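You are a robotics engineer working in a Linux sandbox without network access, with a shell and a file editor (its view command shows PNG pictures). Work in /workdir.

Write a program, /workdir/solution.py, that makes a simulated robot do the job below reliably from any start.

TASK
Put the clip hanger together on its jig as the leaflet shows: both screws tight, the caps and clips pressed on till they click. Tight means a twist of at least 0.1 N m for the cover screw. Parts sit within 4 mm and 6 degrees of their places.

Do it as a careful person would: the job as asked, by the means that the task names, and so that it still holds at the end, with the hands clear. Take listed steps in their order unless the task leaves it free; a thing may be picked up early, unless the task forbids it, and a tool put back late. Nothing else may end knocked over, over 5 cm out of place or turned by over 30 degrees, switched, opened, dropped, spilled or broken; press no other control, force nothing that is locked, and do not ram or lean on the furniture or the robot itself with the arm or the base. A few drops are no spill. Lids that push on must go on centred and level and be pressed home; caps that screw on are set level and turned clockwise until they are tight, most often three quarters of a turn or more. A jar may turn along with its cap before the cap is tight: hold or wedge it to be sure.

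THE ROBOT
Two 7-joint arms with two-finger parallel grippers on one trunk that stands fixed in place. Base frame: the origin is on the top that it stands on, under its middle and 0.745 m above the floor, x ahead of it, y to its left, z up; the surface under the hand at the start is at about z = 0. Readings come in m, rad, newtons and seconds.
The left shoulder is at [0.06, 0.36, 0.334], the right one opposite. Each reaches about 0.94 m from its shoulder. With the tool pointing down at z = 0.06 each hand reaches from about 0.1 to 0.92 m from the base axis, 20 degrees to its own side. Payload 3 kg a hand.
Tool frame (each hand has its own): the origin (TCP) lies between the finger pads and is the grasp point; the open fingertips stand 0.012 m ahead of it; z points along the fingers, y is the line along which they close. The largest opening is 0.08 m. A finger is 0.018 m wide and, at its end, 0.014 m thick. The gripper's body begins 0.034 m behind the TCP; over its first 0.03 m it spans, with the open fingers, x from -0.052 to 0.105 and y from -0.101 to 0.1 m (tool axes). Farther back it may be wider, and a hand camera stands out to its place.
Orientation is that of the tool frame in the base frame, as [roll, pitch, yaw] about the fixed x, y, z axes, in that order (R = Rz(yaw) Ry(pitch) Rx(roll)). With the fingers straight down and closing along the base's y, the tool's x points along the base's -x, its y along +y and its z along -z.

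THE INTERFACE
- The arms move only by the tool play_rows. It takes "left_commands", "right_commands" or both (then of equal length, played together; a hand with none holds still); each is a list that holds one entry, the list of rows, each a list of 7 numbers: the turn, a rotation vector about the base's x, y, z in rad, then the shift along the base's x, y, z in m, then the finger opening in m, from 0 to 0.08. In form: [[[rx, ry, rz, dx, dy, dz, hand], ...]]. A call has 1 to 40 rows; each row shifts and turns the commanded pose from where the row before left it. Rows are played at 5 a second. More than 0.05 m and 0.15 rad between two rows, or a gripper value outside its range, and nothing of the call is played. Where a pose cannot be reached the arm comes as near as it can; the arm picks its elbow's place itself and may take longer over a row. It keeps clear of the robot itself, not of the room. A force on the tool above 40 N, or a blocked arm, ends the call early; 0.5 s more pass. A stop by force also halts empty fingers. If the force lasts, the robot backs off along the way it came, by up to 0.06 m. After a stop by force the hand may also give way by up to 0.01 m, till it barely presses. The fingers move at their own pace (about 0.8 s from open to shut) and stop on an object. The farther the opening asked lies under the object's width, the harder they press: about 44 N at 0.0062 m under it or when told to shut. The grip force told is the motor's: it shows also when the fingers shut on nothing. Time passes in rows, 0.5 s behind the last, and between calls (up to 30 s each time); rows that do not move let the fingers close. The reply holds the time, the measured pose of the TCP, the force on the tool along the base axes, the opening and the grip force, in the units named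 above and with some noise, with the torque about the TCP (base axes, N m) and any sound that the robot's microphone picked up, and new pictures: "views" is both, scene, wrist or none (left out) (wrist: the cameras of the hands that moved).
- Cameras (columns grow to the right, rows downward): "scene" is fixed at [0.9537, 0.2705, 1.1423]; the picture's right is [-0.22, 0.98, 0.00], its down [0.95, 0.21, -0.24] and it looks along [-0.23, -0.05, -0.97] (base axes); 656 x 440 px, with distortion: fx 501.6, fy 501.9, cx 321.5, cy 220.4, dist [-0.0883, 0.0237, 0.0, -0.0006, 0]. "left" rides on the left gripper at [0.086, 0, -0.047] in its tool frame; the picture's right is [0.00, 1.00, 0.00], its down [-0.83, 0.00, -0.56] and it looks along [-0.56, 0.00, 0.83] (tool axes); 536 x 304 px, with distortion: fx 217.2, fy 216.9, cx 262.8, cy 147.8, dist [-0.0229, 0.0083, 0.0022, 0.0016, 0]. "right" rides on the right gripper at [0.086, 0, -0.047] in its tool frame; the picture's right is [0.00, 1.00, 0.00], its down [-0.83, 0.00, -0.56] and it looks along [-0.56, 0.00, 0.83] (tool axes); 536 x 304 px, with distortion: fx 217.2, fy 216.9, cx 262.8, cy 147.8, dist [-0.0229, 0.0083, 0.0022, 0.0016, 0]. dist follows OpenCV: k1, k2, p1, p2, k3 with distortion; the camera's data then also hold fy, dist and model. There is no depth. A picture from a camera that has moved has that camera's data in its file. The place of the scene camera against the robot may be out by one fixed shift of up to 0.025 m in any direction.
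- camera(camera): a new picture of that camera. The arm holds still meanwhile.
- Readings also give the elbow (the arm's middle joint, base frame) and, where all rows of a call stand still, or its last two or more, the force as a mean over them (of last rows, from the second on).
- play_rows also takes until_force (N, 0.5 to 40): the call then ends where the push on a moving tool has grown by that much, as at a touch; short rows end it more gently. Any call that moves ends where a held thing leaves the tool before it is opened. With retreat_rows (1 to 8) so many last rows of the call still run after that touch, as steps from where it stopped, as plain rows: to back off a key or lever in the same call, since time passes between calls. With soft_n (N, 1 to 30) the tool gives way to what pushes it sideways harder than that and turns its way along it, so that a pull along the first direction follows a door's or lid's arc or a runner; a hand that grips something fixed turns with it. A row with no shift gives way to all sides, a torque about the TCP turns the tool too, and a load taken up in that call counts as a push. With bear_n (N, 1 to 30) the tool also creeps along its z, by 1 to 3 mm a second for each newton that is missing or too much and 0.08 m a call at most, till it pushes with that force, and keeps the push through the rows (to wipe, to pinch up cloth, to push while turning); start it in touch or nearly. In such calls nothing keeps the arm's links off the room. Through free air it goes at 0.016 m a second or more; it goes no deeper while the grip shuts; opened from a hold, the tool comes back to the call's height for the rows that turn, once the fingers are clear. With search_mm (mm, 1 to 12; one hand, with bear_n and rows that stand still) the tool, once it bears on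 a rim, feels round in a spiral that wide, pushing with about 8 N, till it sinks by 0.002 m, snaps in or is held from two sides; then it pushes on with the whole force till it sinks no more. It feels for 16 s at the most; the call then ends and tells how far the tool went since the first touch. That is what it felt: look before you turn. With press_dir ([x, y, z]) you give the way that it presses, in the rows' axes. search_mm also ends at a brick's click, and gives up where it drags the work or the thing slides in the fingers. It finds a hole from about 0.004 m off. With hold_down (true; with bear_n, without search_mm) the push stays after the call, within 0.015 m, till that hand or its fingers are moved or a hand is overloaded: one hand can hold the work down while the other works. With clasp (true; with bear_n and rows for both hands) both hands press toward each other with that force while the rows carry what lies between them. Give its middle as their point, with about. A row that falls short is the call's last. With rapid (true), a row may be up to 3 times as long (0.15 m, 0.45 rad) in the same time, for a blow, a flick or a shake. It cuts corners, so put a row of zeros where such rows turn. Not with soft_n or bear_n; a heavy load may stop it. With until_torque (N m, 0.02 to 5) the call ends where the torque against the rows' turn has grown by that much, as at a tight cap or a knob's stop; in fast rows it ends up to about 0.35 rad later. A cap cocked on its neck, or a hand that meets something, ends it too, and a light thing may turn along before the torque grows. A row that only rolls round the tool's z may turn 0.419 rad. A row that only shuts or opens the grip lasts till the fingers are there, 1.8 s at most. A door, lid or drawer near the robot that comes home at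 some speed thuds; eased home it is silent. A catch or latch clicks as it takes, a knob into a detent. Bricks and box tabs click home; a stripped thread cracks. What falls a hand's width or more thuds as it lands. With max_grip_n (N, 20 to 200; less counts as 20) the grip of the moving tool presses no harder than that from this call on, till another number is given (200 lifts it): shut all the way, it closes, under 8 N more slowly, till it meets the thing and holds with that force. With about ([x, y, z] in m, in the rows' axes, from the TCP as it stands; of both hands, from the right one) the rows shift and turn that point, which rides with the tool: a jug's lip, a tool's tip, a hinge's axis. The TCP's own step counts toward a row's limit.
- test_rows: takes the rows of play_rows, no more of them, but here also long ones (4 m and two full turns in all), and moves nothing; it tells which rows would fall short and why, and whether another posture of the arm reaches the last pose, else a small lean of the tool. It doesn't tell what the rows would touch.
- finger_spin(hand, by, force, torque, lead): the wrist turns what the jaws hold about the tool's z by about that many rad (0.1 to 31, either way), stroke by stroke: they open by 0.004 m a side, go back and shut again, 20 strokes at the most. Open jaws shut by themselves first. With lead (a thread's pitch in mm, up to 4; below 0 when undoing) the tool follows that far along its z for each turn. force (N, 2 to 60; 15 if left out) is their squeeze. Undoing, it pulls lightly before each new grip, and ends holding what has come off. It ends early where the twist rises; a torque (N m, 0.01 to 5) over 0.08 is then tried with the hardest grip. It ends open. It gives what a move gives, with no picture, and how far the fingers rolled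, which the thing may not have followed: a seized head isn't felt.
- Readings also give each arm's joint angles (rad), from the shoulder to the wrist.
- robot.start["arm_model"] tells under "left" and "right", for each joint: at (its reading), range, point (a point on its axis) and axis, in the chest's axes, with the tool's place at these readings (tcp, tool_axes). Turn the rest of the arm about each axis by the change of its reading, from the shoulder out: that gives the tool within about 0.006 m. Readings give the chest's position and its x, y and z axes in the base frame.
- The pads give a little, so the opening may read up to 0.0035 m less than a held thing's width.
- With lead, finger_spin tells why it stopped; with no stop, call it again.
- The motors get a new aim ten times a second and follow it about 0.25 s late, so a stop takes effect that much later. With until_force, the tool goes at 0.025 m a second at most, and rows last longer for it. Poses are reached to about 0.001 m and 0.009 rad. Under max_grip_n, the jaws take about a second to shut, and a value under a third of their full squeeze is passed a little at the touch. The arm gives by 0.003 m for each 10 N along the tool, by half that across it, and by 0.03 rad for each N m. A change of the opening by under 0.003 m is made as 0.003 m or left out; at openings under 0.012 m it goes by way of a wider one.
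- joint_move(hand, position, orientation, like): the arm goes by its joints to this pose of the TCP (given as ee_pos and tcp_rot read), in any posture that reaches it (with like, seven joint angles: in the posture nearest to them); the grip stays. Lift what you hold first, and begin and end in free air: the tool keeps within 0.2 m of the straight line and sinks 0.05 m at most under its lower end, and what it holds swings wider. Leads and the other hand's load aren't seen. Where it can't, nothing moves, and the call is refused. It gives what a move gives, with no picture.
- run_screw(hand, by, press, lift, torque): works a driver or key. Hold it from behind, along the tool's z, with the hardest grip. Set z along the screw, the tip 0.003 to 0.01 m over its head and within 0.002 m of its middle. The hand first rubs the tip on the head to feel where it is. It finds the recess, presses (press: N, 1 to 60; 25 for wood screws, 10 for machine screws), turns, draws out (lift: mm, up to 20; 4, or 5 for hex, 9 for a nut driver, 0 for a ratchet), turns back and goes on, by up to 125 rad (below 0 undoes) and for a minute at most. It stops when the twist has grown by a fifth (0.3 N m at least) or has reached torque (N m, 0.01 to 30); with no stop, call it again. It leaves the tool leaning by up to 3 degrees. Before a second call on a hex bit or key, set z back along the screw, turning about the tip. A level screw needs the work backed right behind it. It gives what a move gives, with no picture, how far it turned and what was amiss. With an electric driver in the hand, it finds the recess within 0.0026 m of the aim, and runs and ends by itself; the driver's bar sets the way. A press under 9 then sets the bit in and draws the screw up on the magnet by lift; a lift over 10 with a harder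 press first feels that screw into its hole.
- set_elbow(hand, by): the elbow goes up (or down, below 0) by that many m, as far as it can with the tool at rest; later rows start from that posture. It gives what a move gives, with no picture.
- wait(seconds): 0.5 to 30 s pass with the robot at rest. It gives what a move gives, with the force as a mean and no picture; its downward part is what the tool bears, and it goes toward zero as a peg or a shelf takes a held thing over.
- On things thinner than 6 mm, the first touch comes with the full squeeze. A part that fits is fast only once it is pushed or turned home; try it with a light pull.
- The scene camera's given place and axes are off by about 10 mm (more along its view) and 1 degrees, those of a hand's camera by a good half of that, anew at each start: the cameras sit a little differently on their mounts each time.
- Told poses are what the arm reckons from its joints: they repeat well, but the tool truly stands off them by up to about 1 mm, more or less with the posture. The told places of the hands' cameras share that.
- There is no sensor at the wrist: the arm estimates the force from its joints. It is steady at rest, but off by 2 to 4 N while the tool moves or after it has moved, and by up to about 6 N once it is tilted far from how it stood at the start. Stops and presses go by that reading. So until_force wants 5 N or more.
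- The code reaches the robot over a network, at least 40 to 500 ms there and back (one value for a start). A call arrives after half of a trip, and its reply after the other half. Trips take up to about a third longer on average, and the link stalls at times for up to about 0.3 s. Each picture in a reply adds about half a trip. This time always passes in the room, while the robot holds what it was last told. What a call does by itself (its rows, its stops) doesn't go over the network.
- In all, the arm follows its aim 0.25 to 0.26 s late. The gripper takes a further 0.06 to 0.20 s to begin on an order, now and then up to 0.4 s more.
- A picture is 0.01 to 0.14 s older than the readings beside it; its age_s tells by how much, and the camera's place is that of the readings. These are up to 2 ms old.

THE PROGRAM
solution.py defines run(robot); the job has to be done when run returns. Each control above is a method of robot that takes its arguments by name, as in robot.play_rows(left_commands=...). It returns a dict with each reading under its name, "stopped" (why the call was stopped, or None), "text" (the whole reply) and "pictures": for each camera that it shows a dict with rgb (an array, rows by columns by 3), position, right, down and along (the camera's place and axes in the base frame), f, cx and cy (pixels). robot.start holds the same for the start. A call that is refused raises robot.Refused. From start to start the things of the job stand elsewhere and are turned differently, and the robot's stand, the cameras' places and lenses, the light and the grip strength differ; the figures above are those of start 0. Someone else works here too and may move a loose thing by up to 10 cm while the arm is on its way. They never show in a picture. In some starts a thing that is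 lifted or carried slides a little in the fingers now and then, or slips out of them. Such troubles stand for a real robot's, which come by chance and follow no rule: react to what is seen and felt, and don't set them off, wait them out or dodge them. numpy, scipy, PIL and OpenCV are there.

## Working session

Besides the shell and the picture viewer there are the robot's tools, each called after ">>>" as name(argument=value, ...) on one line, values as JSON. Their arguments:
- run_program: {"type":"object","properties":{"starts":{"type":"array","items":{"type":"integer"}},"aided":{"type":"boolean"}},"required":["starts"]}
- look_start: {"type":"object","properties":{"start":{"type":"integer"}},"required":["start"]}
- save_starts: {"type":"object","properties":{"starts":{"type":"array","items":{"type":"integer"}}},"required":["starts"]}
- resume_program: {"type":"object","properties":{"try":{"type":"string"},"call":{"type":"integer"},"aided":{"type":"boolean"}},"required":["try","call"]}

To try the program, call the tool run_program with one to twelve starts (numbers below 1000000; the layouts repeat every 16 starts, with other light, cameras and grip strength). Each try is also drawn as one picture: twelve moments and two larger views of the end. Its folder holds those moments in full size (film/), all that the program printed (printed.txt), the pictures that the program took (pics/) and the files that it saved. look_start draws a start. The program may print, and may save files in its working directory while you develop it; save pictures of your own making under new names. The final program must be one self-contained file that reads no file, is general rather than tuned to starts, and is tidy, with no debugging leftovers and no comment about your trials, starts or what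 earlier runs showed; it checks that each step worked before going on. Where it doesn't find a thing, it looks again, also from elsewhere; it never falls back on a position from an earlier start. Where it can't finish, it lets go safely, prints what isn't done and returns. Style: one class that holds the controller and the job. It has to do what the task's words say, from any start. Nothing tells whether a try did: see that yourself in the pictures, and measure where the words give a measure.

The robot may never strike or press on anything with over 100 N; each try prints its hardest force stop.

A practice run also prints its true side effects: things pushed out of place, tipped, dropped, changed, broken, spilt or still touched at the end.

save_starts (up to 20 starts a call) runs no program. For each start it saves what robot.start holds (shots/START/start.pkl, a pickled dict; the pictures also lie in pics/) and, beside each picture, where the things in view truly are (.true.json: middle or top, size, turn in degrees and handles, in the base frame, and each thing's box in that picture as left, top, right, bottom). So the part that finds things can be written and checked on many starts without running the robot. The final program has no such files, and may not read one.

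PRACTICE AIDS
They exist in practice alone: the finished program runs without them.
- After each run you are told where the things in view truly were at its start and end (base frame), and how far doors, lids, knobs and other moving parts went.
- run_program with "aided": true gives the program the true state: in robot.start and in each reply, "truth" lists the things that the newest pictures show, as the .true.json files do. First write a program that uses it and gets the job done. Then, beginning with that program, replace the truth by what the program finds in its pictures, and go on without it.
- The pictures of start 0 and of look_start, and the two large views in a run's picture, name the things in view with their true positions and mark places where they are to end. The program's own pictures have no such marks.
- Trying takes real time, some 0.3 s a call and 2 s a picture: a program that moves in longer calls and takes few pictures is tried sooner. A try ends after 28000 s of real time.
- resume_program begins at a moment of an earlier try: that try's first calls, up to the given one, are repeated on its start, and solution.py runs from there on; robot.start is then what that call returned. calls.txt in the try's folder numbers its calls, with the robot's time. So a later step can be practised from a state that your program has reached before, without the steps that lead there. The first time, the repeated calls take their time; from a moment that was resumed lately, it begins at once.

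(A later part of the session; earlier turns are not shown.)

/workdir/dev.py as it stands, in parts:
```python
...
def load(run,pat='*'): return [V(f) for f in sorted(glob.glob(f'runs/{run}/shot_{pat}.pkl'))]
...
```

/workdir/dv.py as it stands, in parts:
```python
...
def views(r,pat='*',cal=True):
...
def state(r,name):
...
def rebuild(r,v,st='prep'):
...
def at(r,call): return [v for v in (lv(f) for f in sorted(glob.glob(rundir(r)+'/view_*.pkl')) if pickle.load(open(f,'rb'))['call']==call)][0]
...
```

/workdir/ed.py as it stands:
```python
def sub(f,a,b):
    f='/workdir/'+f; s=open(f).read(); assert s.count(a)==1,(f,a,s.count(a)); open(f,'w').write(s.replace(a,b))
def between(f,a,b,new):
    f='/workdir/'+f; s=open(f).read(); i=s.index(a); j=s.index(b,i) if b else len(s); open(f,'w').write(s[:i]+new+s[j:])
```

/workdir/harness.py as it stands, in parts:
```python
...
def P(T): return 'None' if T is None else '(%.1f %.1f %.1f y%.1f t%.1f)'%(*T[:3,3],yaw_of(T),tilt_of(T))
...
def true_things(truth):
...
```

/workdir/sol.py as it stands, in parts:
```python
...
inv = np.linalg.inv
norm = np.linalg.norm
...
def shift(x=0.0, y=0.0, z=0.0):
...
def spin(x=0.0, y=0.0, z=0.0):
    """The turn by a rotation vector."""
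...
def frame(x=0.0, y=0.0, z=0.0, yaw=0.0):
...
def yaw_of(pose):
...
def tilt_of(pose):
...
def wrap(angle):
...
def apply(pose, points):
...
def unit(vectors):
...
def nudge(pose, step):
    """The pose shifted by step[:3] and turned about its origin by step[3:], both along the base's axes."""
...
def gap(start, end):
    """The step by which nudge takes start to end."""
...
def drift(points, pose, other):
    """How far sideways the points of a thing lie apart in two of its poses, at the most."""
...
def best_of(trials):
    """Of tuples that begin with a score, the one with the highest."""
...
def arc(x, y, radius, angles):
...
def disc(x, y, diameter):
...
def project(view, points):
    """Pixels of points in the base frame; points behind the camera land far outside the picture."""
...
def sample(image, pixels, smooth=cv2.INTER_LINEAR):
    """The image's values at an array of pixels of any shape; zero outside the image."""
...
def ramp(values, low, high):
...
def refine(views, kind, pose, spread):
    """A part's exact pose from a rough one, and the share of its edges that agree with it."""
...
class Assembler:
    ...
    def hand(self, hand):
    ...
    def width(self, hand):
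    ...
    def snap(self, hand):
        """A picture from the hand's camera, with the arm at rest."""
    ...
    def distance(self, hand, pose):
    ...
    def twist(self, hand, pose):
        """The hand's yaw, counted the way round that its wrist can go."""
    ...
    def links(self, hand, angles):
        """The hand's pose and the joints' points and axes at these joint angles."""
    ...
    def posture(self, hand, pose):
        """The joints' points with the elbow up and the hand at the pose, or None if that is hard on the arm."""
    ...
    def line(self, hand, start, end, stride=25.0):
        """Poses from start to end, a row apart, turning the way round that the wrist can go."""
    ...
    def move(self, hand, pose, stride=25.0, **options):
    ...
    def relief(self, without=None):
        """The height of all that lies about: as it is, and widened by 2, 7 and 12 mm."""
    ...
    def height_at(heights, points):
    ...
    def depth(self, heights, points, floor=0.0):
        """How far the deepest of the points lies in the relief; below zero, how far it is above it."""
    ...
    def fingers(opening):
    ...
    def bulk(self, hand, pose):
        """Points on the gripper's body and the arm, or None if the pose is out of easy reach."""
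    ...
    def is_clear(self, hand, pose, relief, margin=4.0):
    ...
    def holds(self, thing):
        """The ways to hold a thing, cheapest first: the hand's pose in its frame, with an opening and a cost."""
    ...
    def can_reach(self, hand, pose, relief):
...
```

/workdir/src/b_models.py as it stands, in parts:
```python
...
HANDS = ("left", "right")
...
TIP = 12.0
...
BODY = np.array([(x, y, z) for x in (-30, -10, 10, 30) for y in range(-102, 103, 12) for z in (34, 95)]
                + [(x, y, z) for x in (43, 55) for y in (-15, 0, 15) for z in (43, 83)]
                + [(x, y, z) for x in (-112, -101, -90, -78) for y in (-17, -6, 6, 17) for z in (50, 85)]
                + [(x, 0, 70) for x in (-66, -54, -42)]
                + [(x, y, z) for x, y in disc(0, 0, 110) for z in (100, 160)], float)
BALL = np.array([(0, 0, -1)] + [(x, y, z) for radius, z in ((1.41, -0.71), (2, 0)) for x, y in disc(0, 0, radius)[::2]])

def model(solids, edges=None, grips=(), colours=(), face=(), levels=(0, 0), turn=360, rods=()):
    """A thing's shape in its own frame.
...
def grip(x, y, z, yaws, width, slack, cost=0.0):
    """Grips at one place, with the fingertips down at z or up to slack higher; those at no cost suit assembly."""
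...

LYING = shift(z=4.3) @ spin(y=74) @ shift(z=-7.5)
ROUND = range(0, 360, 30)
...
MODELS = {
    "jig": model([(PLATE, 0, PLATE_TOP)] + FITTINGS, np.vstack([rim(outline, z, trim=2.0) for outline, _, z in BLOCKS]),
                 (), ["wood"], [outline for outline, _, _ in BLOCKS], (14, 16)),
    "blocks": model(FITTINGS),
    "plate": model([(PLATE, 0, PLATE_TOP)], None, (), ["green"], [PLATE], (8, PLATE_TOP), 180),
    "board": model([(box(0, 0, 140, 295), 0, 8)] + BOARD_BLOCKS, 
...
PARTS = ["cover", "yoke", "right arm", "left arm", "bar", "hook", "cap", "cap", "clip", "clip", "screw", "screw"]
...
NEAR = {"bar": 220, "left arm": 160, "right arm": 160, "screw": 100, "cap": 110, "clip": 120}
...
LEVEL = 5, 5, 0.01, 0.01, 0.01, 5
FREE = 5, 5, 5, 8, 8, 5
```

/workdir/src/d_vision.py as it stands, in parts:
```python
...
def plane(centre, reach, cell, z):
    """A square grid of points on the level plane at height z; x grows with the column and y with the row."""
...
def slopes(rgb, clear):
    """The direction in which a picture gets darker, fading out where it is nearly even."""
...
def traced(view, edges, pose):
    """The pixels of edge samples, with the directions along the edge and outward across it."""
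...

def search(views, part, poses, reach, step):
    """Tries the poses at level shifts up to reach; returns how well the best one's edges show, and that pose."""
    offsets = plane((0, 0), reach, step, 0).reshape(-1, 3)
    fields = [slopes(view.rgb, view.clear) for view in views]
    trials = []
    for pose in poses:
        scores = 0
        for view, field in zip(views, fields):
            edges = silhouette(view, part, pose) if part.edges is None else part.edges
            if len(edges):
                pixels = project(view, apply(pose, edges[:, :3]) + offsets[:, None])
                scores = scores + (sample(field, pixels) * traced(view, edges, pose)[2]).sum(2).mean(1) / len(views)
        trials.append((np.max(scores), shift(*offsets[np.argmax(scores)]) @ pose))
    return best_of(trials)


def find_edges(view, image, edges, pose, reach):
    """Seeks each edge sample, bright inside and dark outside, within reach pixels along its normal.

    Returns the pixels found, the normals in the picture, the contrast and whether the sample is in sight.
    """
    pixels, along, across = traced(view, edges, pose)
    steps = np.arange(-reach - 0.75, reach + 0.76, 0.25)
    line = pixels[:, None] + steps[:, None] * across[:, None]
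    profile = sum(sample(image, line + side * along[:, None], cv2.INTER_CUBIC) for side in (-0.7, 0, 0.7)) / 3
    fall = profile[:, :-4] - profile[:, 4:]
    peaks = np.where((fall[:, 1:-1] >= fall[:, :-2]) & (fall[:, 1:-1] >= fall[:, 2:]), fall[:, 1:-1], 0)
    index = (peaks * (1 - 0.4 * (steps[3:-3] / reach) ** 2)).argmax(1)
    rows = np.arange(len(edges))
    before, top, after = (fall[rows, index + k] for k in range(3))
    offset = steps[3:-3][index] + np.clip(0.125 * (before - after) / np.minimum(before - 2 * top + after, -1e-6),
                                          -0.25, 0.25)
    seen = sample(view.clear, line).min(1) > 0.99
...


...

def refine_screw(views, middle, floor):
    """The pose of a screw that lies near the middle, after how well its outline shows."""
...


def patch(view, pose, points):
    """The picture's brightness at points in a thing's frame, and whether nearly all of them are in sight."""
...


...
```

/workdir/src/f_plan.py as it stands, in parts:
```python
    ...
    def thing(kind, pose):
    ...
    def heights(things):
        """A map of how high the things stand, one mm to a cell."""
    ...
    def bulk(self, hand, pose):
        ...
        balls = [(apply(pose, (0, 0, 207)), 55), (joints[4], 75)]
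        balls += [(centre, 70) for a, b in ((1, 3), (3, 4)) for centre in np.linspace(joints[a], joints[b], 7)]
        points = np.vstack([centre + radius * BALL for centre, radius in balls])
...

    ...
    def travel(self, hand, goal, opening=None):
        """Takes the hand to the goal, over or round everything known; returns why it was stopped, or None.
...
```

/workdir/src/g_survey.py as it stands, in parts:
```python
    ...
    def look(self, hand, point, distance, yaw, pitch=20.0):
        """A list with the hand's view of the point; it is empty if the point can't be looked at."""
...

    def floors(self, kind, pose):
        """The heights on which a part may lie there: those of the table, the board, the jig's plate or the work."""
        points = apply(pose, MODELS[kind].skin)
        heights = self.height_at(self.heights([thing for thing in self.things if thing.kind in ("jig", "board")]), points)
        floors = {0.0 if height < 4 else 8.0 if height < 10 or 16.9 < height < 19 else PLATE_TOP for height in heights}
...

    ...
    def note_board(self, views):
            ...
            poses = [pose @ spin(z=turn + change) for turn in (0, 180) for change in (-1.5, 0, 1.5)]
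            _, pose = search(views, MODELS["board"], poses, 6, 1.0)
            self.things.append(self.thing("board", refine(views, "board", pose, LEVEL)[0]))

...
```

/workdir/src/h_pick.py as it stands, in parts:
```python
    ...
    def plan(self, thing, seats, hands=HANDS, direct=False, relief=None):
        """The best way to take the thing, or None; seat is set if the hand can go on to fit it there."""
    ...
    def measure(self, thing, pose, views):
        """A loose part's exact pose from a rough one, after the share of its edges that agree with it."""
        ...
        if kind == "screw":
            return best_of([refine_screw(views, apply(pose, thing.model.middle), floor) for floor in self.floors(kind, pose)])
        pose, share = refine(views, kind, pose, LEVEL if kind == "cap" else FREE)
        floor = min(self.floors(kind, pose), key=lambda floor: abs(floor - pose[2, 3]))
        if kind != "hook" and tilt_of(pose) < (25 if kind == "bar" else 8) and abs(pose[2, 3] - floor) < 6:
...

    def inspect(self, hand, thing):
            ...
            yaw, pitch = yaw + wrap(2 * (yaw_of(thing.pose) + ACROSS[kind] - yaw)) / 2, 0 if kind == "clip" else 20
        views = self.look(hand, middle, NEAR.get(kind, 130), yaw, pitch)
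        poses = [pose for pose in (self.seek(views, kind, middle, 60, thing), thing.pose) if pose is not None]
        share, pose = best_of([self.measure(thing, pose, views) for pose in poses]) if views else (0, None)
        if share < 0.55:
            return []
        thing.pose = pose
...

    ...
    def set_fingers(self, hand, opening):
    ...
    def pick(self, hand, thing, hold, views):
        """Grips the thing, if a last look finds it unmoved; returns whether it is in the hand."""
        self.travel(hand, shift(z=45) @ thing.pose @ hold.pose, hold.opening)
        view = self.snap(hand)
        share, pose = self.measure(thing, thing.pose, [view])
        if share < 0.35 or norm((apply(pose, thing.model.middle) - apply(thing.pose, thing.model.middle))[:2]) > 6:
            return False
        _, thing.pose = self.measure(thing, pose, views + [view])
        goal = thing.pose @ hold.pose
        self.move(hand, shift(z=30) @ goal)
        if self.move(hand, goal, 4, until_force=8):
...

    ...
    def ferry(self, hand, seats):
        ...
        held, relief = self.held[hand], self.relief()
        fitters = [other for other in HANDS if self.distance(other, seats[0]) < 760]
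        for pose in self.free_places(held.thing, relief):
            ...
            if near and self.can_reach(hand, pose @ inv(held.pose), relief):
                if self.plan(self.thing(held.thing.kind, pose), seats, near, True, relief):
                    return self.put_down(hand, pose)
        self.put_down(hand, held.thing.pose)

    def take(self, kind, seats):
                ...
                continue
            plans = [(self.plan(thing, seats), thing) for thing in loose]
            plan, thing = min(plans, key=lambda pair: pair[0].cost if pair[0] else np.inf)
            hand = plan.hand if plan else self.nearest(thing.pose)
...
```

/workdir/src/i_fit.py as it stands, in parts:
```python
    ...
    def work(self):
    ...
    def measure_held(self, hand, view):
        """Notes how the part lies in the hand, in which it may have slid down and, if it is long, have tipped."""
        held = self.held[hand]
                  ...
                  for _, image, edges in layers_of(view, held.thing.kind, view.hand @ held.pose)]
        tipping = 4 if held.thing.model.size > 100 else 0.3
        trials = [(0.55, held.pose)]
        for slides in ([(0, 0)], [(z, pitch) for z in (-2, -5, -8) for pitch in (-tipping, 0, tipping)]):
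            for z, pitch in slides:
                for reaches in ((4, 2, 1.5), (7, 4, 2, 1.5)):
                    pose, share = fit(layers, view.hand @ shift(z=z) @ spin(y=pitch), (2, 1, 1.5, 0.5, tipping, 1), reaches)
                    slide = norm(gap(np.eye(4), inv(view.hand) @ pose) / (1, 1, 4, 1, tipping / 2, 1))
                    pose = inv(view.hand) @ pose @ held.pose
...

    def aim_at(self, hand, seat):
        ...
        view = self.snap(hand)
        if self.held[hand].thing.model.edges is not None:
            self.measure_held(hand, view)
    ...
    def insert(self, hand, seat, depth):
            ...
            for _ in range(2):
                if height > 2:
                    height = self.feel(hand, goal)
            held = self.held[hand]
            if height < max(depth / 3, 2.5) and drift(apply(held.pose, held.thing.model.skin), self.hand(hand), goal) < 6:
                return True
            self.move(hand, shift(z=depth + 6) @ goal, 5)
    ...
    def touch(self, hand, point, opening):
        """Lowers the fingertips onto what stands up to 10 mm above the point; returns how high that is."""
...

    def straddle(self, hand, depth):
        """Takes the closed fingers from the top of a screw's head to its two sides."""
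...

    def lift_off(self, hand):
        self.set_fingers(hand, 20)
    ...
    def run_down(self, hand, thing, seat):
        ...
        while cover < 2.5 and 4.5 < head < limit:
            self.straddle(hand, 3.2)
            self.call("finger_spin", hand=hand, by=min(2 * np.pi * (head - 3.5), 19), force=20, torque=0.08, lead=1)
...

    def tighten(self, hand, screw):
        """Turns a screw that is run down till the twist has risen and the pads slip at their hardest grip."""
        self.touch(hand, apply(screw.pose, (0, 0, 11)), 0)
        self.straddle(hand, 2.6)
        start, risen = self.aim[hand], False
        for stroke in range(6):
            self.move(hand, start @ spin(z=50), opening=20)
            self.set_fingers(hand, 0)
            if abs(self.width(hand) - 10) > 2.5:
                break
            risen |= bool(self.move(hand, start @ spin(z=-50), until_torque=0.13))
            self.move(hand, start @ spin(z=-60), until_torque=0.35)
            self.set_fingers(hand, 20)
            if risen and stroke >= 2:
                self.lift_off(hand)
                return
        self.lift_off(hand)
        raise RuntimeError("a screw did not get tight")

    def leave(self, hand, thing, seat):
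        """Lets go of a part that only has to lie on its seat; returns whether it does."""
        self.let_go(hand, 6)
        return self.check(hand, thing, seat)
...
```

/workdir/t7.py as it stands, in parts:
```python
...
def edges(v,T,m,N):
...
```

```bash
cd /workdir && grep -E "^   #(49[0-9]) " runs/034_start219/log.txt | cut -c1-330; echo; grep -E "^   #(57[4-9]|58[0-8]) " runs/034_start221/log.txt | cut -c1-300; grep -n "40" runs/034_start223/log.txt | grep -i "force" | cut -c1-250 | head -5
```

```text
   #490 1225s travel l   (463.7 -208.4 73.8 y-100.6 t22.3) w25.5 F [ 1. -5.  0.] q0.2/466  
   #491 1228s travel l   (447.3 -199.1 60.1 y-152.7 t45.1) w25.5 F [-0. -6.  0.] q0.2/478  
   #492 1229s pick l  views=wrist (447.4 -198.9 60.0 y-152.7 t45.1) w25.5 F [-0. -6.  0.] q0.2/478  
   #493 1230s pick l   (446.5 -197.7 44.7 y-149.3 t45.1) w25.5 F [ 0. -5.  0.] q0.2/465  
   #494 1233s pick l  until_f=8 (447.3 -197.4 15.7 y-149.3 t45.2) w25.2 F [ 0. -3.  4.] q0.1/446  
   #495 1234s setfingers l   (447.2 -197.7 15.7 y-149.3 t45.2) w9.5 F [ 1. -4.  3.] q0.1/444  
   #496 1236s travel l   (487.9 -128.9 48.0 y-132.3 t36.7) w9.5 F [-1. -4.  0.] q0.1/514 row 6 (left hand): the arm was blocked {'the left forearm leant on something, up to 14 N': ''}
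   #497 1238s travel l   (568.1 2.5 64.7 y-98.8 t25.4) w9.5 F [-2. -3.  0.] q-0.0/548  {'the left forearm leant on something, up to 4 N': ''}
   #498 1241s travel l   (660.7 152.9 80.2 y-60.1 t28.8) w9.5 F [ 1. -4.  1.] q0.8/503  
   #499 1243s raiseelbow l set_elbow by=0.30 (660.8 152.3 79.9 y-60.2 t28.8) w9.5 F [-1. -3.  1.] q0.4/548  {'left hand out of reach, approached as far as the arm can': 'row 1'}

   #574 1409s pick r  views=wrist (451.4 162.8 62.3 y-165.5 t0.0) w29.6 F [3. 2. 0.] q0.1/522  
   #575 1412s pick r   (451.1 162.8 46.9 y130.6 t0.2) w29.6 F [ 4.  3. -1.] q-0.1/515  
   #576 1414s pick r  until_f=8 (451.1 162.4 22.1 y131.0 t0.4) w29.6 F [ 6. -0.  1.] q-0.1/500 row 8 (right hand): TOUCH 
   #577 1415s ease r   (450.9 162.6 23.6 y131.0 t0.4) w29.6 F [ 5. -0. -0.] q-0.1/501  
   #578 1416s pick r   (451.0 162.6 47.3 y131.0 t0.4) w29.6 F [ 2.  0. -0.] q-0.1/515  
   #579 1418s travel r   (460.6 176.4 91.8 y95.2 t9.0) w80.1 F [1. 1. 0.] q-0.2/506  
   #580 1421s travel r   (473.0 192.0 41.3 y53.0 t20.0) w80.1 F [ 4. -1. -0.] q-0.3/413  
   #581 1422s inspect r  views=wrist (473.0 192.1 41.5 y53.0 t20.0) w80.1 F [ 4. -0. -1.] q-0.3/413  
   #582 1425s travel r   (461.7 177.2 86.5 y111.4 t9.6) w30.4 F [ 2.  2. -3.] q-0.2/502  
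   #583 1427s travel r   (450.1 161.6 62.1 y169.6 t0.4) w30.4 F [ 4.  3. -0.] q0.0/525  
   #584 1428s pick r  views=wrist (449.7 161.2 62.6 y169.5 t0.4) w30.4 F [ 5.  3. -0.] q0.0/525  
   #585 1430s pick r   (449.2 161.9 46.9 y149.6 t0.4) w30.4 F [ 3.  1. -2.] q-0.0/516  
   #586 1432s pick r  until_f=8 (449.8 162.0 16.7 y149.8 t0.3) w30.4 F [3. 2. 1.] q-0.0/499  {'the right forearm leant on something, up to 10 N': ''}
   #587 1433s setfingers r   (449.7 162.0 16.8 y149.8 t0.3) w15.1 F [2. 3. 1.] q-0.0/499  
   #588 1436s travel r   (586.3 83.4 58.5 y90.1 t0.3) w15.1 F [ 3. -0.  0.] q-0.2/493  
739:   #350 745s feel l  bear_n=10.00 search_=3.00 press_d=[0 0 -1] (661.1 200.6 49.8 y-59.7 t29.0) w9.4 F [-2.  0.  3.] q0.4/534 row 2 (left hand): the force on the tool passed its limit at 40 N (the readings are from after the stop) {'the left tool
```

```bash
cd /workdir && cat > t26.py <<'E'
from dv import *
r='34_219'; v=at(r,492); a=rebuild(r,v)
print([(t.kind,P(t.pose)) for t in a.things if t.kind in('leaflet','screwdriver','base')])
print([(k,P(T)) for k,T,p,t in true_things(v.truth) if k in('leaflet','screwdriver')])
rel=a.relief()
H=v.hand
for name,T in (('pick',H),('low',shift(z=-44)@H)):
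    j=a.posture('left',T); print(name,j[[1,3,4,6]].round()); b=a.bulk('left',T); d=a.height_at(rel[0],b)-b[:,2]; print(d.max(),b[d.argmax()].round())
    L_=[t for t in a.things if t.kind=='leaflet'][0]; sk=apply(L_.pose,L_.model.skin)
    for nm,(p,q) in (('fore',(j[3],j[4])),('wrist',(j[4],j[6])),('hand',(j[6],T[:3,3]))):
        pts=np.linspace(p,q,30); dd,ii=cKDTree(sk).query(pts); print(nm,dd.min().round(),pts[dd.argmin()].round(),sk[ii[dd.argmin()]].round())
E
python3 t26.py; grep -n "^49[4-8]\|^ *49[4-8]" runs/034_start219/calls.txt | cut -c1-700
```

```text
[('base', '(59.8 360.0 0.0 y0.0 t0.0)'), ('base', '(59.8 -360.0 0.0 y0.0 t0.0)'), ('leaflet', '(397.8 187.2 0.0 y95.0 t0.0)'), ('screwdriver', '(637.4 641.5 0.0 y0.0 t0.0)')]
[('leaflet', '(397.6 187.4 0.5 y95.0 t0.0)')]
pick [[  60.  360.  334.]
 [ 186.   96.  480.]
 [ 321. -188.  246.]
 [ 385. -232.  131.]]
-41.33573839238926 [262.   3. 313.]
fore 75.0 [275. -90. 327.] [274. -39. 272.]
wrist 153.0 [ 321. -188.  246.] [298. -37. 235.]
hand 177.0 [ 447. -199.   60.] [409. -28.  41.]
low [[  60.  360.  334.]
 [ 192.   85.  451.]
 [ 324. -190.  204.]
 [ 385. -232.   87.]]
-5.934868060669885 [267.  -4. 278.]
fore 50.0 [269. -76. 306.] [266. -40. 272.]
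wrist 154.0 [ 324. -190.  204.] [313. -36. 207.]
hand 174.0 [ 447. -199.   16.] [425. -26.  13.]
494:494 1232.8 s play_rows
495:495 1234.0 s play_rows
496:496 1236.0 s play_rows
497:497 1238.3 s play_rows
498:498 1240.7 s play_rows
```

```bash
cd /workdir && cat >> t26.py <<'E'
G=frame(660.7,152.9,80.2,-60.1)@spin(y=-29)
T0=shift(z=-44)@H
a.opening['left']=0
for T in [T0]+a.line('left',T0,G)[:9]:
    for z in (T[2,3],48):
        U=shift(z=z-T[2,3])@T; j=a.posture('left',U)
        if j is None: print('none',P(U)); continue
        pts=np.linspace(j[3],j[4],60); dd,ii=cKDTree(sk).query(pts); print(P(U),j[3][2].round(),dd.min().round(),pts[dd.argmin()].round(),sk[ii[dd.argmin()]].round(),end=' | ')
    print()
print(np.round(np.array(a.arms['left']['point'])*1000))
E
python3 t26.py | tail -18
```

```text
hand 174.0 [ 447. -199.   16.] [425. -26.  13.]
(447.4 -198.9 16.0 y-152.7 t45.1) 451.0 49.0 [268. -73. 309.] [266. -40. 272.] | (447.4 -198.9 48.0 y-152.7 t45.1) 473.0 68.0 [272. -84. 323.] [266. -40. 272.] | 
(458.6 -180.4 19.4 y-147.8 t42.8) 469.0 46.0 [289. -66. 307.] [274. -39. 272.] | (458.6 -180.4 48.0 y-147.8 t42.8) 487.0 62.0 [293. -76. 318.] [274. -39. 272.] | 
(469.9 -161.9 22.8 y-143.0 t40.6) 483.0 51.0 [308. -52. 307.] [274. -39. 272.] | (469.9 -161.9 48.0 y-143.0 t40.6) 499.0 62.0 [313. -62. 315.] [274. -39. 272.] | 
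(481.1 -143.4 26.1 y-138.1 t38.4) 496.0 62.0 [333. -46. 296.] [282. -39. 262.] | (481.1 -143.4 48.0 y-138.1 t38.4) 510.0 70.0 [336. -51. 306.] [282. -39. 262.] | 
(492.3 -124.8 29.5 y-133.2 t36.4) 506.0 78.0 [356. -33. 288.] [290. -38. 248.] | (492.3 -124.8 48.0 y-133.2 t36.4) 518.0 83.0 [353. -31. 304.] [282. -39. 262.] | 
(503.5 -106.3 32.9 y-128.3 t34.4) 515.0 94.0 [394. -37. 254.] [313. -36. 207.] | (503.5 -106.3 48.0 y-128.3 t34.4) 525.0 99.0 [389. -32. 273.] [306. -37. 221.] | 
(514.8 -87.8 36.3 y-123.5 t32.5) 523.0 111.0 [426. -27. 234.] [329. -35. 179.] | (514.8 -87.8 48.0 y-123.5 t32.5) 530.0 114.0 [374.  27. 322.] [276.  20. 262.] | 
(526.0 -69.3 39.7 y-118.6 t30.8) 529.0 127.0 [384.  55. 325.] [274.  49. 262.] | (526.0 -69.3 48.0 y-118.6 t30.8) 534.0 129.0 [382.  57. 332.] [274.  49. 262.] | 
(537.2 -50.8 43.0 y-113.7 t29.3) 533.0 141.0 [390.  84. 338.] [271.  78. 262.] | (537.2 -50.8 48.0 y-113.7 t29.3) 536.0 142.0 [392.  82. 337.] [272.  68. 262.] | 
(548.4 -32.3 46.4 y-108.8 t27.9) 537.0 154.0 [399. 110. 345.] [270.  97. 262.] | (548.4 -32.3 48.0 y-108.8 t27.9) 538.0 154.0 [398. 110. 346.] [270.  97. 262.] | 
[[ 60. 360.   0.]
 [ 60. 360.   0.]
 [ 32. 362. 315.]
 [113. 350. 322.]
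 [449. 298. 124.]
 [449. 298. 124.]
 [536. 285.  17.]]
```

```bash
cd /workdir && cat > t27.py <<'E'
from dv import *
import collections
r='34_217'; a=state(r,'yoke'); a.reply={}
for t in a.things: print(t.kind,P(t.pose))
for t in a.things:
    if t.kind not in PARTS or t.fitted: continue
    rel=a.relief(t); c=collections.Counter()
    for hold in a.holds(t):
        pose=t.pose@hold.pose
        f=np.vstack([a.fingers(hold.opening),a.fingers(hold.width)])
        if a.depth(rel[2],apply(pose,f))>=0: c['fingers']+=1; continue
        if a.depth(rel[7],apply(pose,BODY))>=-4: c['body']+=1; continue
        for h in HANDS:
            if a.distance(h,pose)>900: continue
            if a.posture(h,pose) is None: c[h+' ik']+=1
            elif not a.is_clear(h,pose,rel): c[h+' arm']+=1
            elif not a.can_reach(h,pose,rel): c[h+' up']+=1
            else: c[h+' OK']+=1
    print(t.kind,dict(c))
print(np.round(a.arms['right']['range'],2))
E
python3 t27.py; ls runs/034_start217/film | head -20
```

```text
base (60.1 360.0 0.0 y0.0 t0.0)
base (60.1 -360.0 0.0 y0.0 t0.0)
jig (415.4 19.2 0.0 y90.0 t0.0)
leaflet (289.5 -58.9 0.0 y90.0 t0.0)
screwdriver (204.8 472.9 0.0 y0.0 t0.0)
board (377.1 -401.4 0.0 y73.7 t0.0)
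yoke (415.5 18.7 12.0 y89.7 t0.0)
cover (312.0 -340.2 18.0 y164.7 t0.0)
right arm (375.2 276.2 0.0 y11.9 t0.0)
left arm (338.6 -215.6 0.0 y153.1 t0.0)
bar (411.3 373.5 0.0 y180.0 t0.0)
hook (267.8 -488.2 8.0 y-35.1 t0.0)
cap (279.2 540.9 0.0 y0.0 t0.0)
cap (540.2 101.9 0.0 y0.0 t0.0)
clip (466.6 545.4 0.0 y165.0 t0.0)
clip (160.1 216.3 0.0 y45.0 t0.0)
screw (363.5 -435.2 10.2 y0.0 t74.0)
screw (562.0 -340.0 2.2 y0.0 t74.0)
cover {'left OK': 216, 'right ik': 252, 'left arm': 36, 'left ik': 72, 'right OK': 48, 'body': 86, 'right up': 24, 'fingers': 10}
right arm {'left OK': 632, 'right OK': 570, 'left ik': 198, 'left up': 4, 'right ik': 264, 'body': 6}
left arm {'left OK': 646, 'right up': 22, 'right OK': 572, 'right ik': 202, 'body': 44, 'left ik': 150}
bar {'left OK': 218, 'right ik': 408, 'left up': 46, 'left ik': 150, 'body': 6, 'right arm': 6}
hook {'left ik': 192, 'right ik': 190, 'body': 18, 'right up': 2}
cap {'left ik': 60, 'body': 348, 'left up': 20, 'left OK': 76}
cap {'left OK': 44, 'right OK': 62, 'fingers': 436, 'left ik': 18, 'body': 6}
clip {'left ik': 60, 'left OK': 102, 'left up': 6}
clip {'fingers': 48, 'body': 120}
screw {'body': 52, 'left ik': 416, 'right ik': 270, 'right OK': 155, 'right up': 15, 'fingers': 18, 'left arm': 24}
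screw {'left ik': 434, 'right OK': 346, 'right ik': 102, 'body': 62, 'left arm': 8, 'left OK': 6}
[[-2.86  2.86]
 [-1.73  1.73]
 [-2.86  2.86]
 [ 0.1   3.04]
 [-2.86  2.86]
 [-0.58  3.12]
 [-3.65  2.08]]
00_0s.png
01_25s.png
02_47s.png
03_69s.png
04_87s.png
05_110s.png
06_140s.png
07_186s.png
08_223s.png
09_296s.png
10_353s.png
11_401s.png
```

>>> look_start(start=9)

```text
time_s: 0.0
left_ee_pos: [0.6161, 0.2325, 0.2562]
left_tcp_rot: [-3.142, 0.002, -3.141]
left_contact_force: [0.0, 0.0, 0.0]
left_torque: [0.0, 0.0, 0.0]
left_gripper_width: 0.08
left_grasp_force: 0.1
left_joint angles: [0.133, 0.15, 0.096, 2.084, -0.017, 0.908, 0.239]
left_elbow: [0.1861, 0.3349, 0.6341]
right_ee_pos: [0.6302, -0.2848, 0.2606]
right_tcp_rot: [-3.142, 0.0, 3.14]
right_contact_force: [0.0, 0.0, 0.0]
right_torque: [0.0, 0.0, 0.0]
right_gripper_width: 0.08
right_grasp_force: 0.1
right_joint angles: [0.086, 0.159, 0.047, 2.059, -0.009, 0.925, 0.14]
right_elbow: [0.1901, -0.3451, 0.6331]
chest position: [-0.0001, -0.0, 0.3341]
chest axes: [[1.0, -0.0002, 0.0], [0.0002, 1.0, 0.0], [0.0, 0.0, 1.0]]
pictures: runs/035_start9/pics/000_scene.png, runs/035_start9/pics/000_right.png, runs/035_start9/pics/000_left.png
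```

```bash
cd /workdir && python3 -c "
import cv2
i=cv2.imread('runs/035_start9/pics/000_scene.png'); cv2.imwrite('v/a.png',cv2.resize(i,None,fx=2,fy=2,interpolation=cv2.INTER_CUBIC))"
```

```text
(no output)
```

View /workdir/v/a.png

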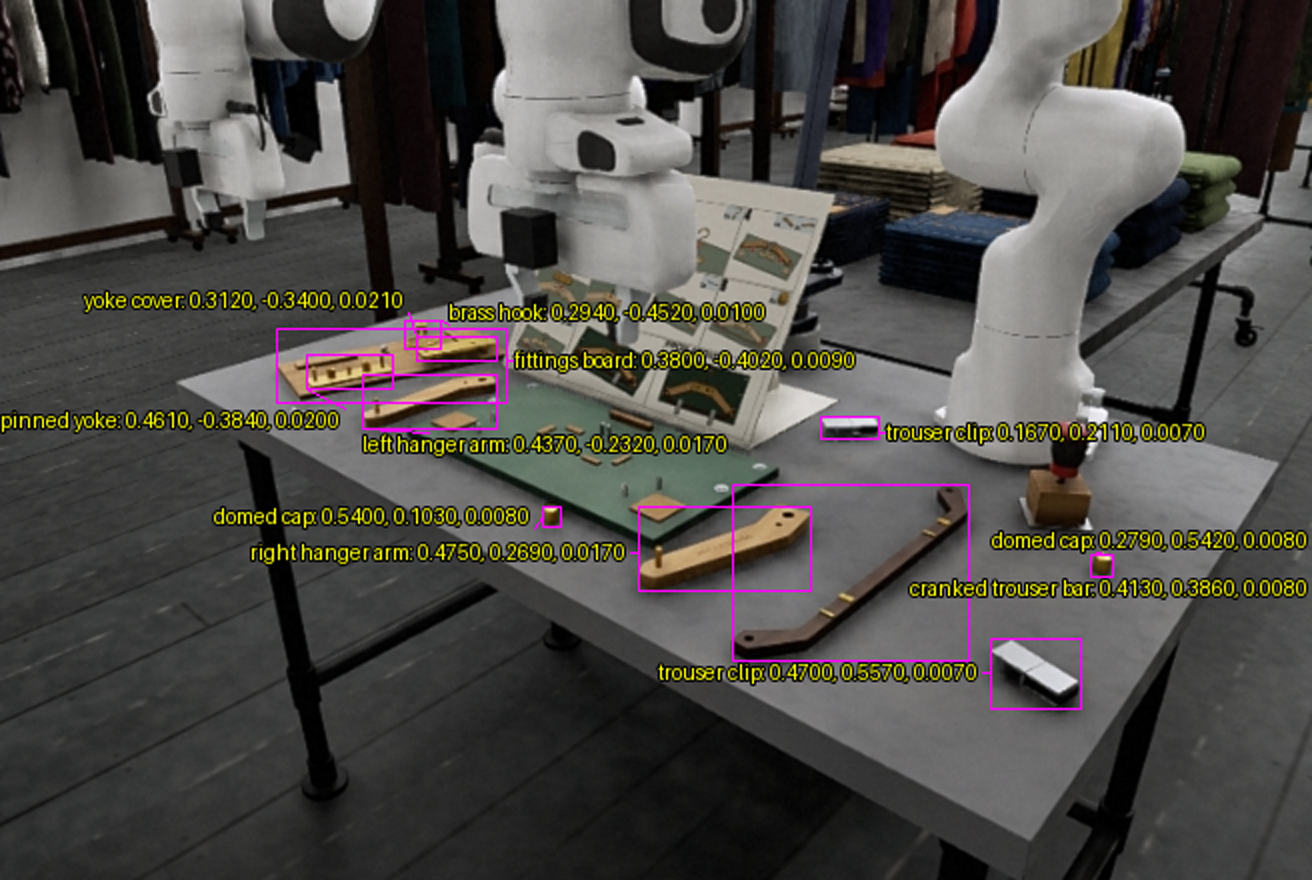

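```bash
cd /workdir && cat > t28.py <<'E'
from dv import *
r='34_217'; a=state(r,'yoke'); a.reply={}
def ik(self,hand,pose):
        sign = self.arms[hand]["axis"][0][2]
        bearing = self.bearing(hand, pose)
        angles = np.array([np.radians(sign * bearing), 0.7, 0, 1.8, 0, 0.8,np.radians(sign * (bearing - self.twist(hand, pose)))])
        free = [0, 1, 3, 4, 5, 6]
        for _ in range(30):
            now, points, axes = self.links(hand, angles)
            turn = cv2.Rodrigues(pose[:3, :3] @ now[:3, :3].T)[0].ravel()
            error = np.r_[(pose[:3, 3] - now[:3, 3]) / 300, turn]
            if norm(error) < 0.002: return angles.round(2),_
            jacobian = np.c_[np.cross(axes, now[:3, 3] - points) / 300, axes].T[:, free]
            step = jacobian.T @ np.linalg.solve(jacobian @ jacobian.T + 1e-4 * np.eye(6), error)
            angles[free] += step * min(1, 0.5 / np.abs(step).max())
t=[t for t in a.things if t.kind=='hook'][0]
seen=set()
for hold in a.holds(t):
    pose=t.pose@hold.pose; k=(id(hold.grip),round(tilt_of(pose)))
    if k in seen or k[1] in(10,30): continue
    seen.add(k); print(P(pose),ik(a,'right',pose),ik(a,'right',shift(z=45)@pose)[0][3])
print('min radius by lean')
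for lean in (0,10,20,30,45):
  for z in (15,60):
    for rad in range(100,330,5):
        T=frame(60+rad,-360,z,0)@spin(y=lean); q=ik(a,'right',T)
        if q and q[0][3]<2.98 and q[0][5]>-0.45: print(lean,z,rad,q); break
E
python3 t28.py
```

```text
(277.0 -475.1 23.0 y-125.1 t0.0) (array([-0.49,  0.23,  0.  ,  3.11,  0.  , -0.2 ,  1.7 ]), 5) 3.17
(270.7 -484.1 23.0 y-125.1 t0.0) (array([-0.53,  0.23,  0.  ,  3.11,  0.  , -0.2 ,  1.65]), 5) 3.18
(270.7 -484.1 23.0 y54.9 t0.0) (array([-0.53,  0.23,  0.  ,  3.11,  0.  , -0.2 , -1.49]), 5) 3.18
(276.7 -475.6 25.4 y-125.1 t20.0) (array([-0.53,  0.18,  0.  ,  2.92, -1.39,  0.35,  3.03]), 6) 3.04
(270.3 -484.6 25.4 y-125.1 t20.0) (array([-0.58,  0.18,  0.  ,  2.93, -1.44,  0.35,  3.03]), 6) 3.05
(271.0 -483.6 25.4 y54.9 t20.0) (array([-0.48,  0.18,  0.  ,  2.92,  1.59,  0.35, -3.02]), 6) 3.05
(286.2 -462.0 22.0 y-125.1 t0.0) (array([-0.42,  0.24,  0.  ,  3.1 ,  0.  , -0.2 ,  1.76]), 5) 3.16
(286.2 -462.0 22.0 y54.9 t0.0) (array([-0.42,  0.24,  0.  ,  3.1 ,  0.  , -0.2 , -1.38]), 5) 3.17
(285.9 -462.5 24.4 y-125.1 t20.0) (array([-0.47,  0.19,  0.  ,  2.92, -1.32,  0.36,  3.03]), 6) 3.03
(286.5 -461.5 24.4 y54.9 t20.0) (array([-0.36,  0.19,  0.  ,  2.91,  1.7 ,  0.34, -3.01]), 6) 3.04
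min radius by lean
0 15 295 (array([ 0.  ,  0.29,  0.  ,  2.97,  0.  , -0.12,  0.  ]), 4)
0 60 315 (array([ 0.  ,  0.09,  0.  ,  2.96, -0.  ,  0.09,  0.  ]), 4)
10 15 265 (array([ 0.  ,  0.23,  0.  ,  2.96,  0.  ,  0.12, -0.  ]), 4)
10 60 280 (array([0.  , 0.03, 0.  , 2.97, 0.  , 0.32, 0.  ]), 4)
20 15 225 (array([ 0.  ,  0.21,  0.  ,  2.97,  0.  ,  0.31, -0.  ]), 4)
20 60 240 (array([0.  , 0.  , 0.  , 2.97, 0.  , 0.51, 0.  ]), 4)
30 15 190 (array([ 0.  ,  0.22,  0.  ,  2.96,  0.  ,  0.49, -0.  ]), 4)
30 60 205 (array([0.  , 0.02, 0.  , 2.96, 0.  , 0.69, 0.  ]), 4)
45 15 125 (array([ 0.  ,  0.28,  0.  ,  2.96,  0.  ,  0.68, -0.  ]), 4)
45 60 140 (array([0.  , 0.07, 0.  , 2.97, 0.  , 0.88, 0.  ]), 4)
```

```bash
cd /workdir && cat > e1.py <<'E'
from ed import *
between('src/d_vision.py','def refine_screw','def patch','''def detail(image):
    return cv2.GaussianBlur(image, (0, 0), 1.6) - cv2.GaussianBlur(image, (0, 0), 4.6)


def screw_likeness(flat, ray, yaw):
    """How much each place of a map, half a mm to a cell, looks like a bright screw in its own dark shade."""
    pose, half = spin(z=yaw) @ LYING, 32

    def drawn(prisms):
        mask = np.zeros((2 * half + 1,) * 2, np.uint8)
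        for points in (apply(pose, prism) for prism in prisms):
            outline = points[:, :2] - (points[:, 2:] - LYING_AXIS) * ray[:2] / ray[2]
            cv2.fillConvexPoly(mask, cv2.convexHull(np.int32(16 * (2 * outline + half))), 1, shift=4)
        return mask

    body = drawn(MODELS["screw"].prisms)
    recess = drawn([[(x, y, 15) for x, y in disc(0, 0, 9)]] if ray @ pose[:3, 2] < 0 else [])
    window = np.float32(cv2.distanceTransform(1 - body, cv2.DIST_L2, 5) < 8)
    template = detail(np.float32(ramp(cv2.distanceTransform(body, cv2.DIST_L2, 5), 0.6, 4.2) * (1 - recess / 2))) * window
    energy = cv2.matchTemplate(flat * flat, window, cv2.TM_CCORR) + 0.05 * window.sum()
    return cv2.matchTemplate(flat, template / norm(template), cv2.TM_CCORR) / np.sqrt(energy)


def refine_screw(views, middle, floor):
    """The pose of a screw that lies near the middle, after how well it matches."""
    grid = plane(middle, 25, 0.5, floor + LYING_AXIS + 1.6)
    rays = [np.r_[middle[:2], floor + LYING_AXIS] - view.pose[:3, 3] for view in views]
    flats = []
    for view in views:
        pixels = project(view, grid)
        flat = detail(np.log(sample(view.rgb, pixels, cv2.INTER_CUBIC).mean(2).clip(0) + 20)) * sample(view.clear, pixels)
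        flats.append(flat / np.hypot(flat, 0.08))
    yaw = 0
    for changes in (range(0, 360, 12), range(-9, 10, 3)):
        trials = []
        for change in changes:
            likeness = np.mean([screw_likeness(flat, ray, yaw + change) for flat, ray in zip(flats, rays)], axis=0)
            _, score, _, (column, row) = cv2.minMaxLoc(likeness)
            trials.append((score, grid[row + 32, column + 32, :2], yaw + change))
        score, place, yaw = best_of(trials)
    return score, frame(*place, floor, yaw) @ LYING


''')
sub('src/b_models.py','LYING = shift(z=4.3) @','LYING_AXIS = 4.3\nLYING = shift(z=LYING_AXIS) @')
between('src/d_vision.py','def search(','def find_edges','''def search(views, edges, poses, reach, step):
    """Tries the poses at level shifts up to reach; returns the one whose edges show best."""
    offsets = plane((0, 0), reach, step, 0).reshape(-1, 3)
    fields = [slopes(view.rgb, view.clear) for view in views]
    trials = []
    for pose in poses:
        scores = np.zeros(len(offsets))
        for view, field in zip(views, fields):
            pixels = project(view, apply(pose, edges[:, :3]) + offsets[:, None])
            scores += (sample(field, pixels) * traced(view, edges, pose)[2]).sum((1, 2))
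        trials.append((scores.max(), shift(*offsets[scores.argmax()]) @ pose))
    return best_of(trials)[1]


''')
sub('src/g_survey.py','_, pose = search(views, MODELS["board"], poses, 6, 1.0)','pose = search(views, MODELS["board"].edges, poses, 6, 1.0)')
E
python3 e1.py; python3 build.py x_dev.py; cat > t29.py <<'E'
from dv import *
data=pickle.load(open('screwdata.pkl','rb')); labels=pickle.load(open('screwlabels.pkl','rb'))
def fl(p): return min((0,8,12),key=lambda f:abs(f-p[2]+4.3))
R=[];J=[];N=[];rng=np.random.default_rng(0); t0=time.time()
for n,((r,p,vs),(T,yaw)) in enumerate(zip(data,labels)):
    for v in vs: v.rgb=np.float32(v.raw); v.clear=np.float32(v.clear)
    if n in(23,29): continue
    vs=[v for v in vs if unit(v.pose[:3,3]-p)[2]>0.68][:2]
    for v in vs:
        s,U=refine_screw([v],p,fl(p)); R.append((s,*(apply(U,(0,0,7.5))-p)[:2],wrap(yaw_of(U@inv(LYING))-yaw)))
        a=rng.uniform(0,6.28); N.append(refine_screw([v],p+28*np.array([np.cos(a),np.sin(a),0]),fl(p))[0])
    if len(vs)==2:
        s,U=refine_screw(vs,p,fl(p)); o=refine_screw(vs,p,8 if fl(p)!=8 else 0)[0]; J.append((s,*(apply(U,(0,0,7.5))-p)[:2],wrap(yaw_of(U@inv(LYING))-yaw),s-o))
R=np.array(R);J=np.array(J)
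for X in (R,J): print(len(X),'score',np.percentile(X[:,0],(0,3,10,50)).round(2),'pos',np.percentile(norm(X[:,1:3],axis=1),(50,90,97,100)).round(1),'yaw',np.percentile(abs(X[:,3]),(50,90,97,100)).round())
print('floor margin',np.percentile(J[:,4],(0,3,10,50)).round(2)); print('empty',np.percentile(N,(50,90,97,100)).round(2),time.time()-t0)
E
python3 t29.py
```

```text
154 score [0.45 0.57 0.62 0.72] pos [0.7 1.6 1.8 2.5] yaw [ 2.  4.  7. 87.]
74 score [0.5  0.6  0.63 0.7 ] pos [0.7 1.4 1.8 2.1] yaw [1. 4. 4. 4.]
floor margin [-0.02 -0.    0.03  0.19]
empty [0.32 0.46 0.53 0.62] 28.862502574920654
```

```bash
cd /workdir && cat > e1.py <<'E'
from ed import *
# screw views, cap yaw
sub('src/h_pick.py','''            return best_of([refine_screw(views, apply(pose, thing.model.middle), floor) for floor in self.floors(kind, pose)])
        pose, share = refine(views, kind, pose, LEVEL if kind == "cap" else FREE)
''','''            middle = apply(pose, thing.model.middle)
            return best_of([refine_screw(views, middle, floor) for floor in self.floors(kind, shift(*middle), 9)])
        if kind == "cap":
            pose, share = refine(views, kind, pose, LEVEL)
            return share, shift(*pose[:3, 3])
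        pose, share = refine(views, kind, pose, FREE)
''')
between('src/g_survey.py','    def floors','        heights = self.height_at(self.heights([thing for thing in self.things if thing.kind in','''    def floors(self, kind, pose, doubt=0.0):
        """The heights on which a part may lie there: those of the table, the board, the jig's plate or the work."""
        points = np.vstack([apply(pose, MODELS[kind].skin) + (x, y, 0) for x, y in arc(0, 0, doubt, range(0, 360, 90))])
''')
sub('src/h_pick.py','''        views = self.look(hand, middle, NEAR.get(kind, 130), yaw, pitch)
''','''        views = self.look(hand, middle, NEAR.get(kind, 130), yaw, pitch)
        if kind == "screw" and views:
            views += self.look(hand, middle, 110, yaw_of(views[0].hand) + (-90 if hand == "left" else 90), 5)
''')
sub('src/h_pick.py','        if share < 0.55:\n','        if share < (0.5 if kind == "screw" else 0.55):\n')
sub('src/h_pick.py','''        self.travel(hand, shift(z=45) @ thing.pose @ hold.pose, hold.opening)
        view = self.snap(hand)
        share, pose = self.measure(thing, thing.pose, [view])
        if share < 0.35 or norm((apply(pose, thing.model.middle) - apply(thing.pose, thing.model.middle))[:2]) > 6:
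            return False
        _, thing.pose = self.measure(thing, pose, views + [view])
        goal = thing.pose @ hold.pose
''','''        planned = thing.pose @ hold.pose
        self.travel(hand, shift(z=45) @ planned, hold.opening)
        view = self.snap(hand)
        share, pose = self.measure(thing, thing.pose, [view])
        if share < 0.35 or norm((apply(pose, thing.model.middle) - apply(thing.pose, thing.model.middle))[:2]) > 8:
            return False
        _, thing.pose = self.measure(thing, pose, views + [view])
        goal = thing.pose @ hold.pose
        if norm(gap(planned, goal)[3:]) > 15:
            return False
''')
sub('src/h_pick.py','''                if self.plan(self.thing(held.thing.kind, pose), seats, near, True, relief):
''','''                landings = (self.thing(kind, nudge(pose, (0, 0, 0, 0, 0, turn))) for turn in (0, -doubt, doubt))
                if all(self.plan(landing, seats, near, True, relief) for landing in landings):
''')
sub('src/h_pick.py','''        fitters = [other''','''        kind, doubt = held.thing.kind, 12 if held.thing.kind == "screw" else 3
        fitters = [other''')
sub('src/h_pick.py','''            plans = [(self.plan(thing, seats), thing) for thing in loose]
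''','''            in_the_way = [thing for thing in loose if norm(gap(thing.pose, seats[0])[:2]) < 30]
            plans = [(self.plan(thing, seats), thing) for thing in in_the_way or loose]
''')
# dense arm
sub('src/b_models.py','BALL = np.array([(0, 0, -1)] + [(x, y, z) for radius, z in ((1.41, -0.71), (2, 0)) for x, y in disc(0, 0, radius)[::2]])',
 'BALL = np.array([(x, y, z) for z in (0, -0.5, -0.8, -0.97) for x, y in disc(0, 0, 2 * np.sqrt(1 - z * z))])')
sub('src/f_plan.py','np.linspace(joints[a], joints[b], 7)','np.linspace(joints[a], joints[b], 15)')
# held, click
sub('src/i_fit.py','if self.held[hand].thing.model.edges is not None:','if self.held[hand].thing.model.size > 100:')
sub('src/i_fit.py','''"""Notes how the part lies in the hand, in which it may have slid down and, if it is long, have tipped."""''','''"""Notes how a long part lies in the hand, in which it may have slid down and tipped."""''')
sub('src/i_fit.py','''        tipping = 4 if held.thing.model.size > 100 else 0.3
''','')
sub('src/i_fit.py','(-tipping, 0, tipping)','(-4, 0, 4)')
sub('src/i_fit.py','0.5, tipping, 1)','0.5, 3, 1)')
sub('src/i_fit.py','tipping / 2, 1))','2, 1))')
sub('src/i_fit.py','''                if height > 2:
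''','''                if height > 2 and not self.clicked:
''')
sub('src/i_fit.py','''            if height < max(depth / 3, 2.5) and drift(apply(held.pose, held.thing.model.skin), self.hand(hand), goal) < 6:
''','''            astray = drift(apply(held.pose, held.thing.model.skin), self.hand(hand), goal)
            if self.clicked or height < max(depth / 3, 2.5) and astray < 6:
''')
between('src/i_fit.py','    def straddle','    def lift_off','''    def straddle(self, hand, top):
        """Takes the closed fingers from the top of a screw's head, at this height, to its two sides."""
        self.move(hand, shift(z=3) @ self.aim[hand])
        self.set_fingers(hand, 20)
        self.move(hand, shift(z=top + TIP - 3.2 - self.aim[hand][2, 3]) @ self.aim[hand], 2)

''')
sub('src/i_fit.py','self.straddle(hand, 3.2)','self.straddle(hand, point[2] + cover + head)')
between('src/i_fit.py','    def tighten(','    def leave','''    def tighten(self, hand, screw):
        """Turns a screw that is run down till, at two strokes, the twist rises and the pads slip at their hardest grip."""
        point, firm = apply(screw.pose, (0, 0, 11)), 0
        for _ in range(3):
            self.straddle(hand, point[2] + self.touch(hand, point, 0))
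            start = self.aim[hand]
            for _ in range(4):
                self.move(hand, start @ spin(z=50))
                self.set_fingers(hand, 0)
                gripped = abs(self.width(hand) - 10) < 2.5
                if gripped:
                    firm += "torque" in str(self.move(hand, start @ spin(z=-50), until_torque=0.13))
                    self.move(hand, start @ spin(z=-60), until_torque=0.35)
                self.set_fingers(hand, 20)
                if firm >= 2 or not gripped:
                    break
            self.lift_off(hand)
            if firm >= 2:
                return
        raise RuntimeError("a screw did not get tight")

''')
E
python3 e1.py; python3 build.py x_dev.py; grep -h -A3 "^lower.* 3 6 -> " runs/034_start22[0-4]/log.txt | grep -E "straddle" | head -0; for s in 218 220 221 222 224; do grep -E "^touch|finger_spin| straddle " runs/034_start$s/log.txt | sed -E 's/^touch.* ([0-9]+) -> (.*)/T\1=\2/; s/.*runDown//; s/.*#[0-9]+ [0-9]+s (\w+).*\(\S+ \S+ (\S+) y.*/\1:\2/' | tr '\n' ' ' | sed 's/straddle:/s/g; s/rundown:/SPIN/g; s/  / /g' | cut -c1-420; echo; done
```

```text
T22=0.30 T0=9.60 s60.2 s54.2 SPIN51.1 T0=6.40 s57.4 s51.1 SPIN48.8 T0=4.30 T22=0.40 T0=9.40 s59.9 s53.7 SPIN51.1 T0=6.40 s57.5 s51.3 SPIN49.0 T0=4.40 T0=4.50 s54.8 s49.3 T0=4.40 s55.4 s49.6 T0=1.70 

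T22=0.60 T0=9.40 s60.1 s53.5 SPIN50.5 T0=6.40 s56.6 s50.1 SPIN48.7 T0=4.50 T22=0.50 T0=9.60 s59.8 s53.3 SPIN50.4 T0=6.50 s56.0 s49.8 SPIN48.7 T0=4.40 T0=4.70 s54.6 s48.9 T0=4.60 s54.3 s48.9 

T22=0.40 T0=9.20 s59.8 s53.6 SPIN50.2 T0=6.30 s57.0 s51.0 SPIN48.1 T0=4.50 T22=0.40 T0=9.50 s59.7 s53.8 SPIN50.4 T0=6.40 s56.4 s50.5 SPIN48.2 T0=4.30 T0=4.50 s54.9 s49.1 T0=4.50 s55.1 s49.8 

T22=0.20 T0=9.30 s59.8 s53.6 SPIN50.4 T0=6.20 s57.1 s50.6 SPIN48.3 T0=4.40 T22=0.10 T0=9.20 s61.0 s54.6 SPIN51.2 T0=6.30 s56.5 s50.5 SPIN48.6 T0=4.40 T0=4.10 s55.5 s50.0 T0=4.20 s54.6 s49.0 

T22=0.10 T0=9.20 s59.6 s52.6 SPIN50.7 T0=6.20 s55.8 s50.1 SPIN48.4 T0=4.50 T22=0.20 T0=9.30 s58.7 s53.4 SPIN50.7 T0=6.30 s56.8 s50.4 SPIN48.6 T0=4.40 T0=4.10 s54.8 s49.4 T0=4.30 s54.9 s48.5 
```

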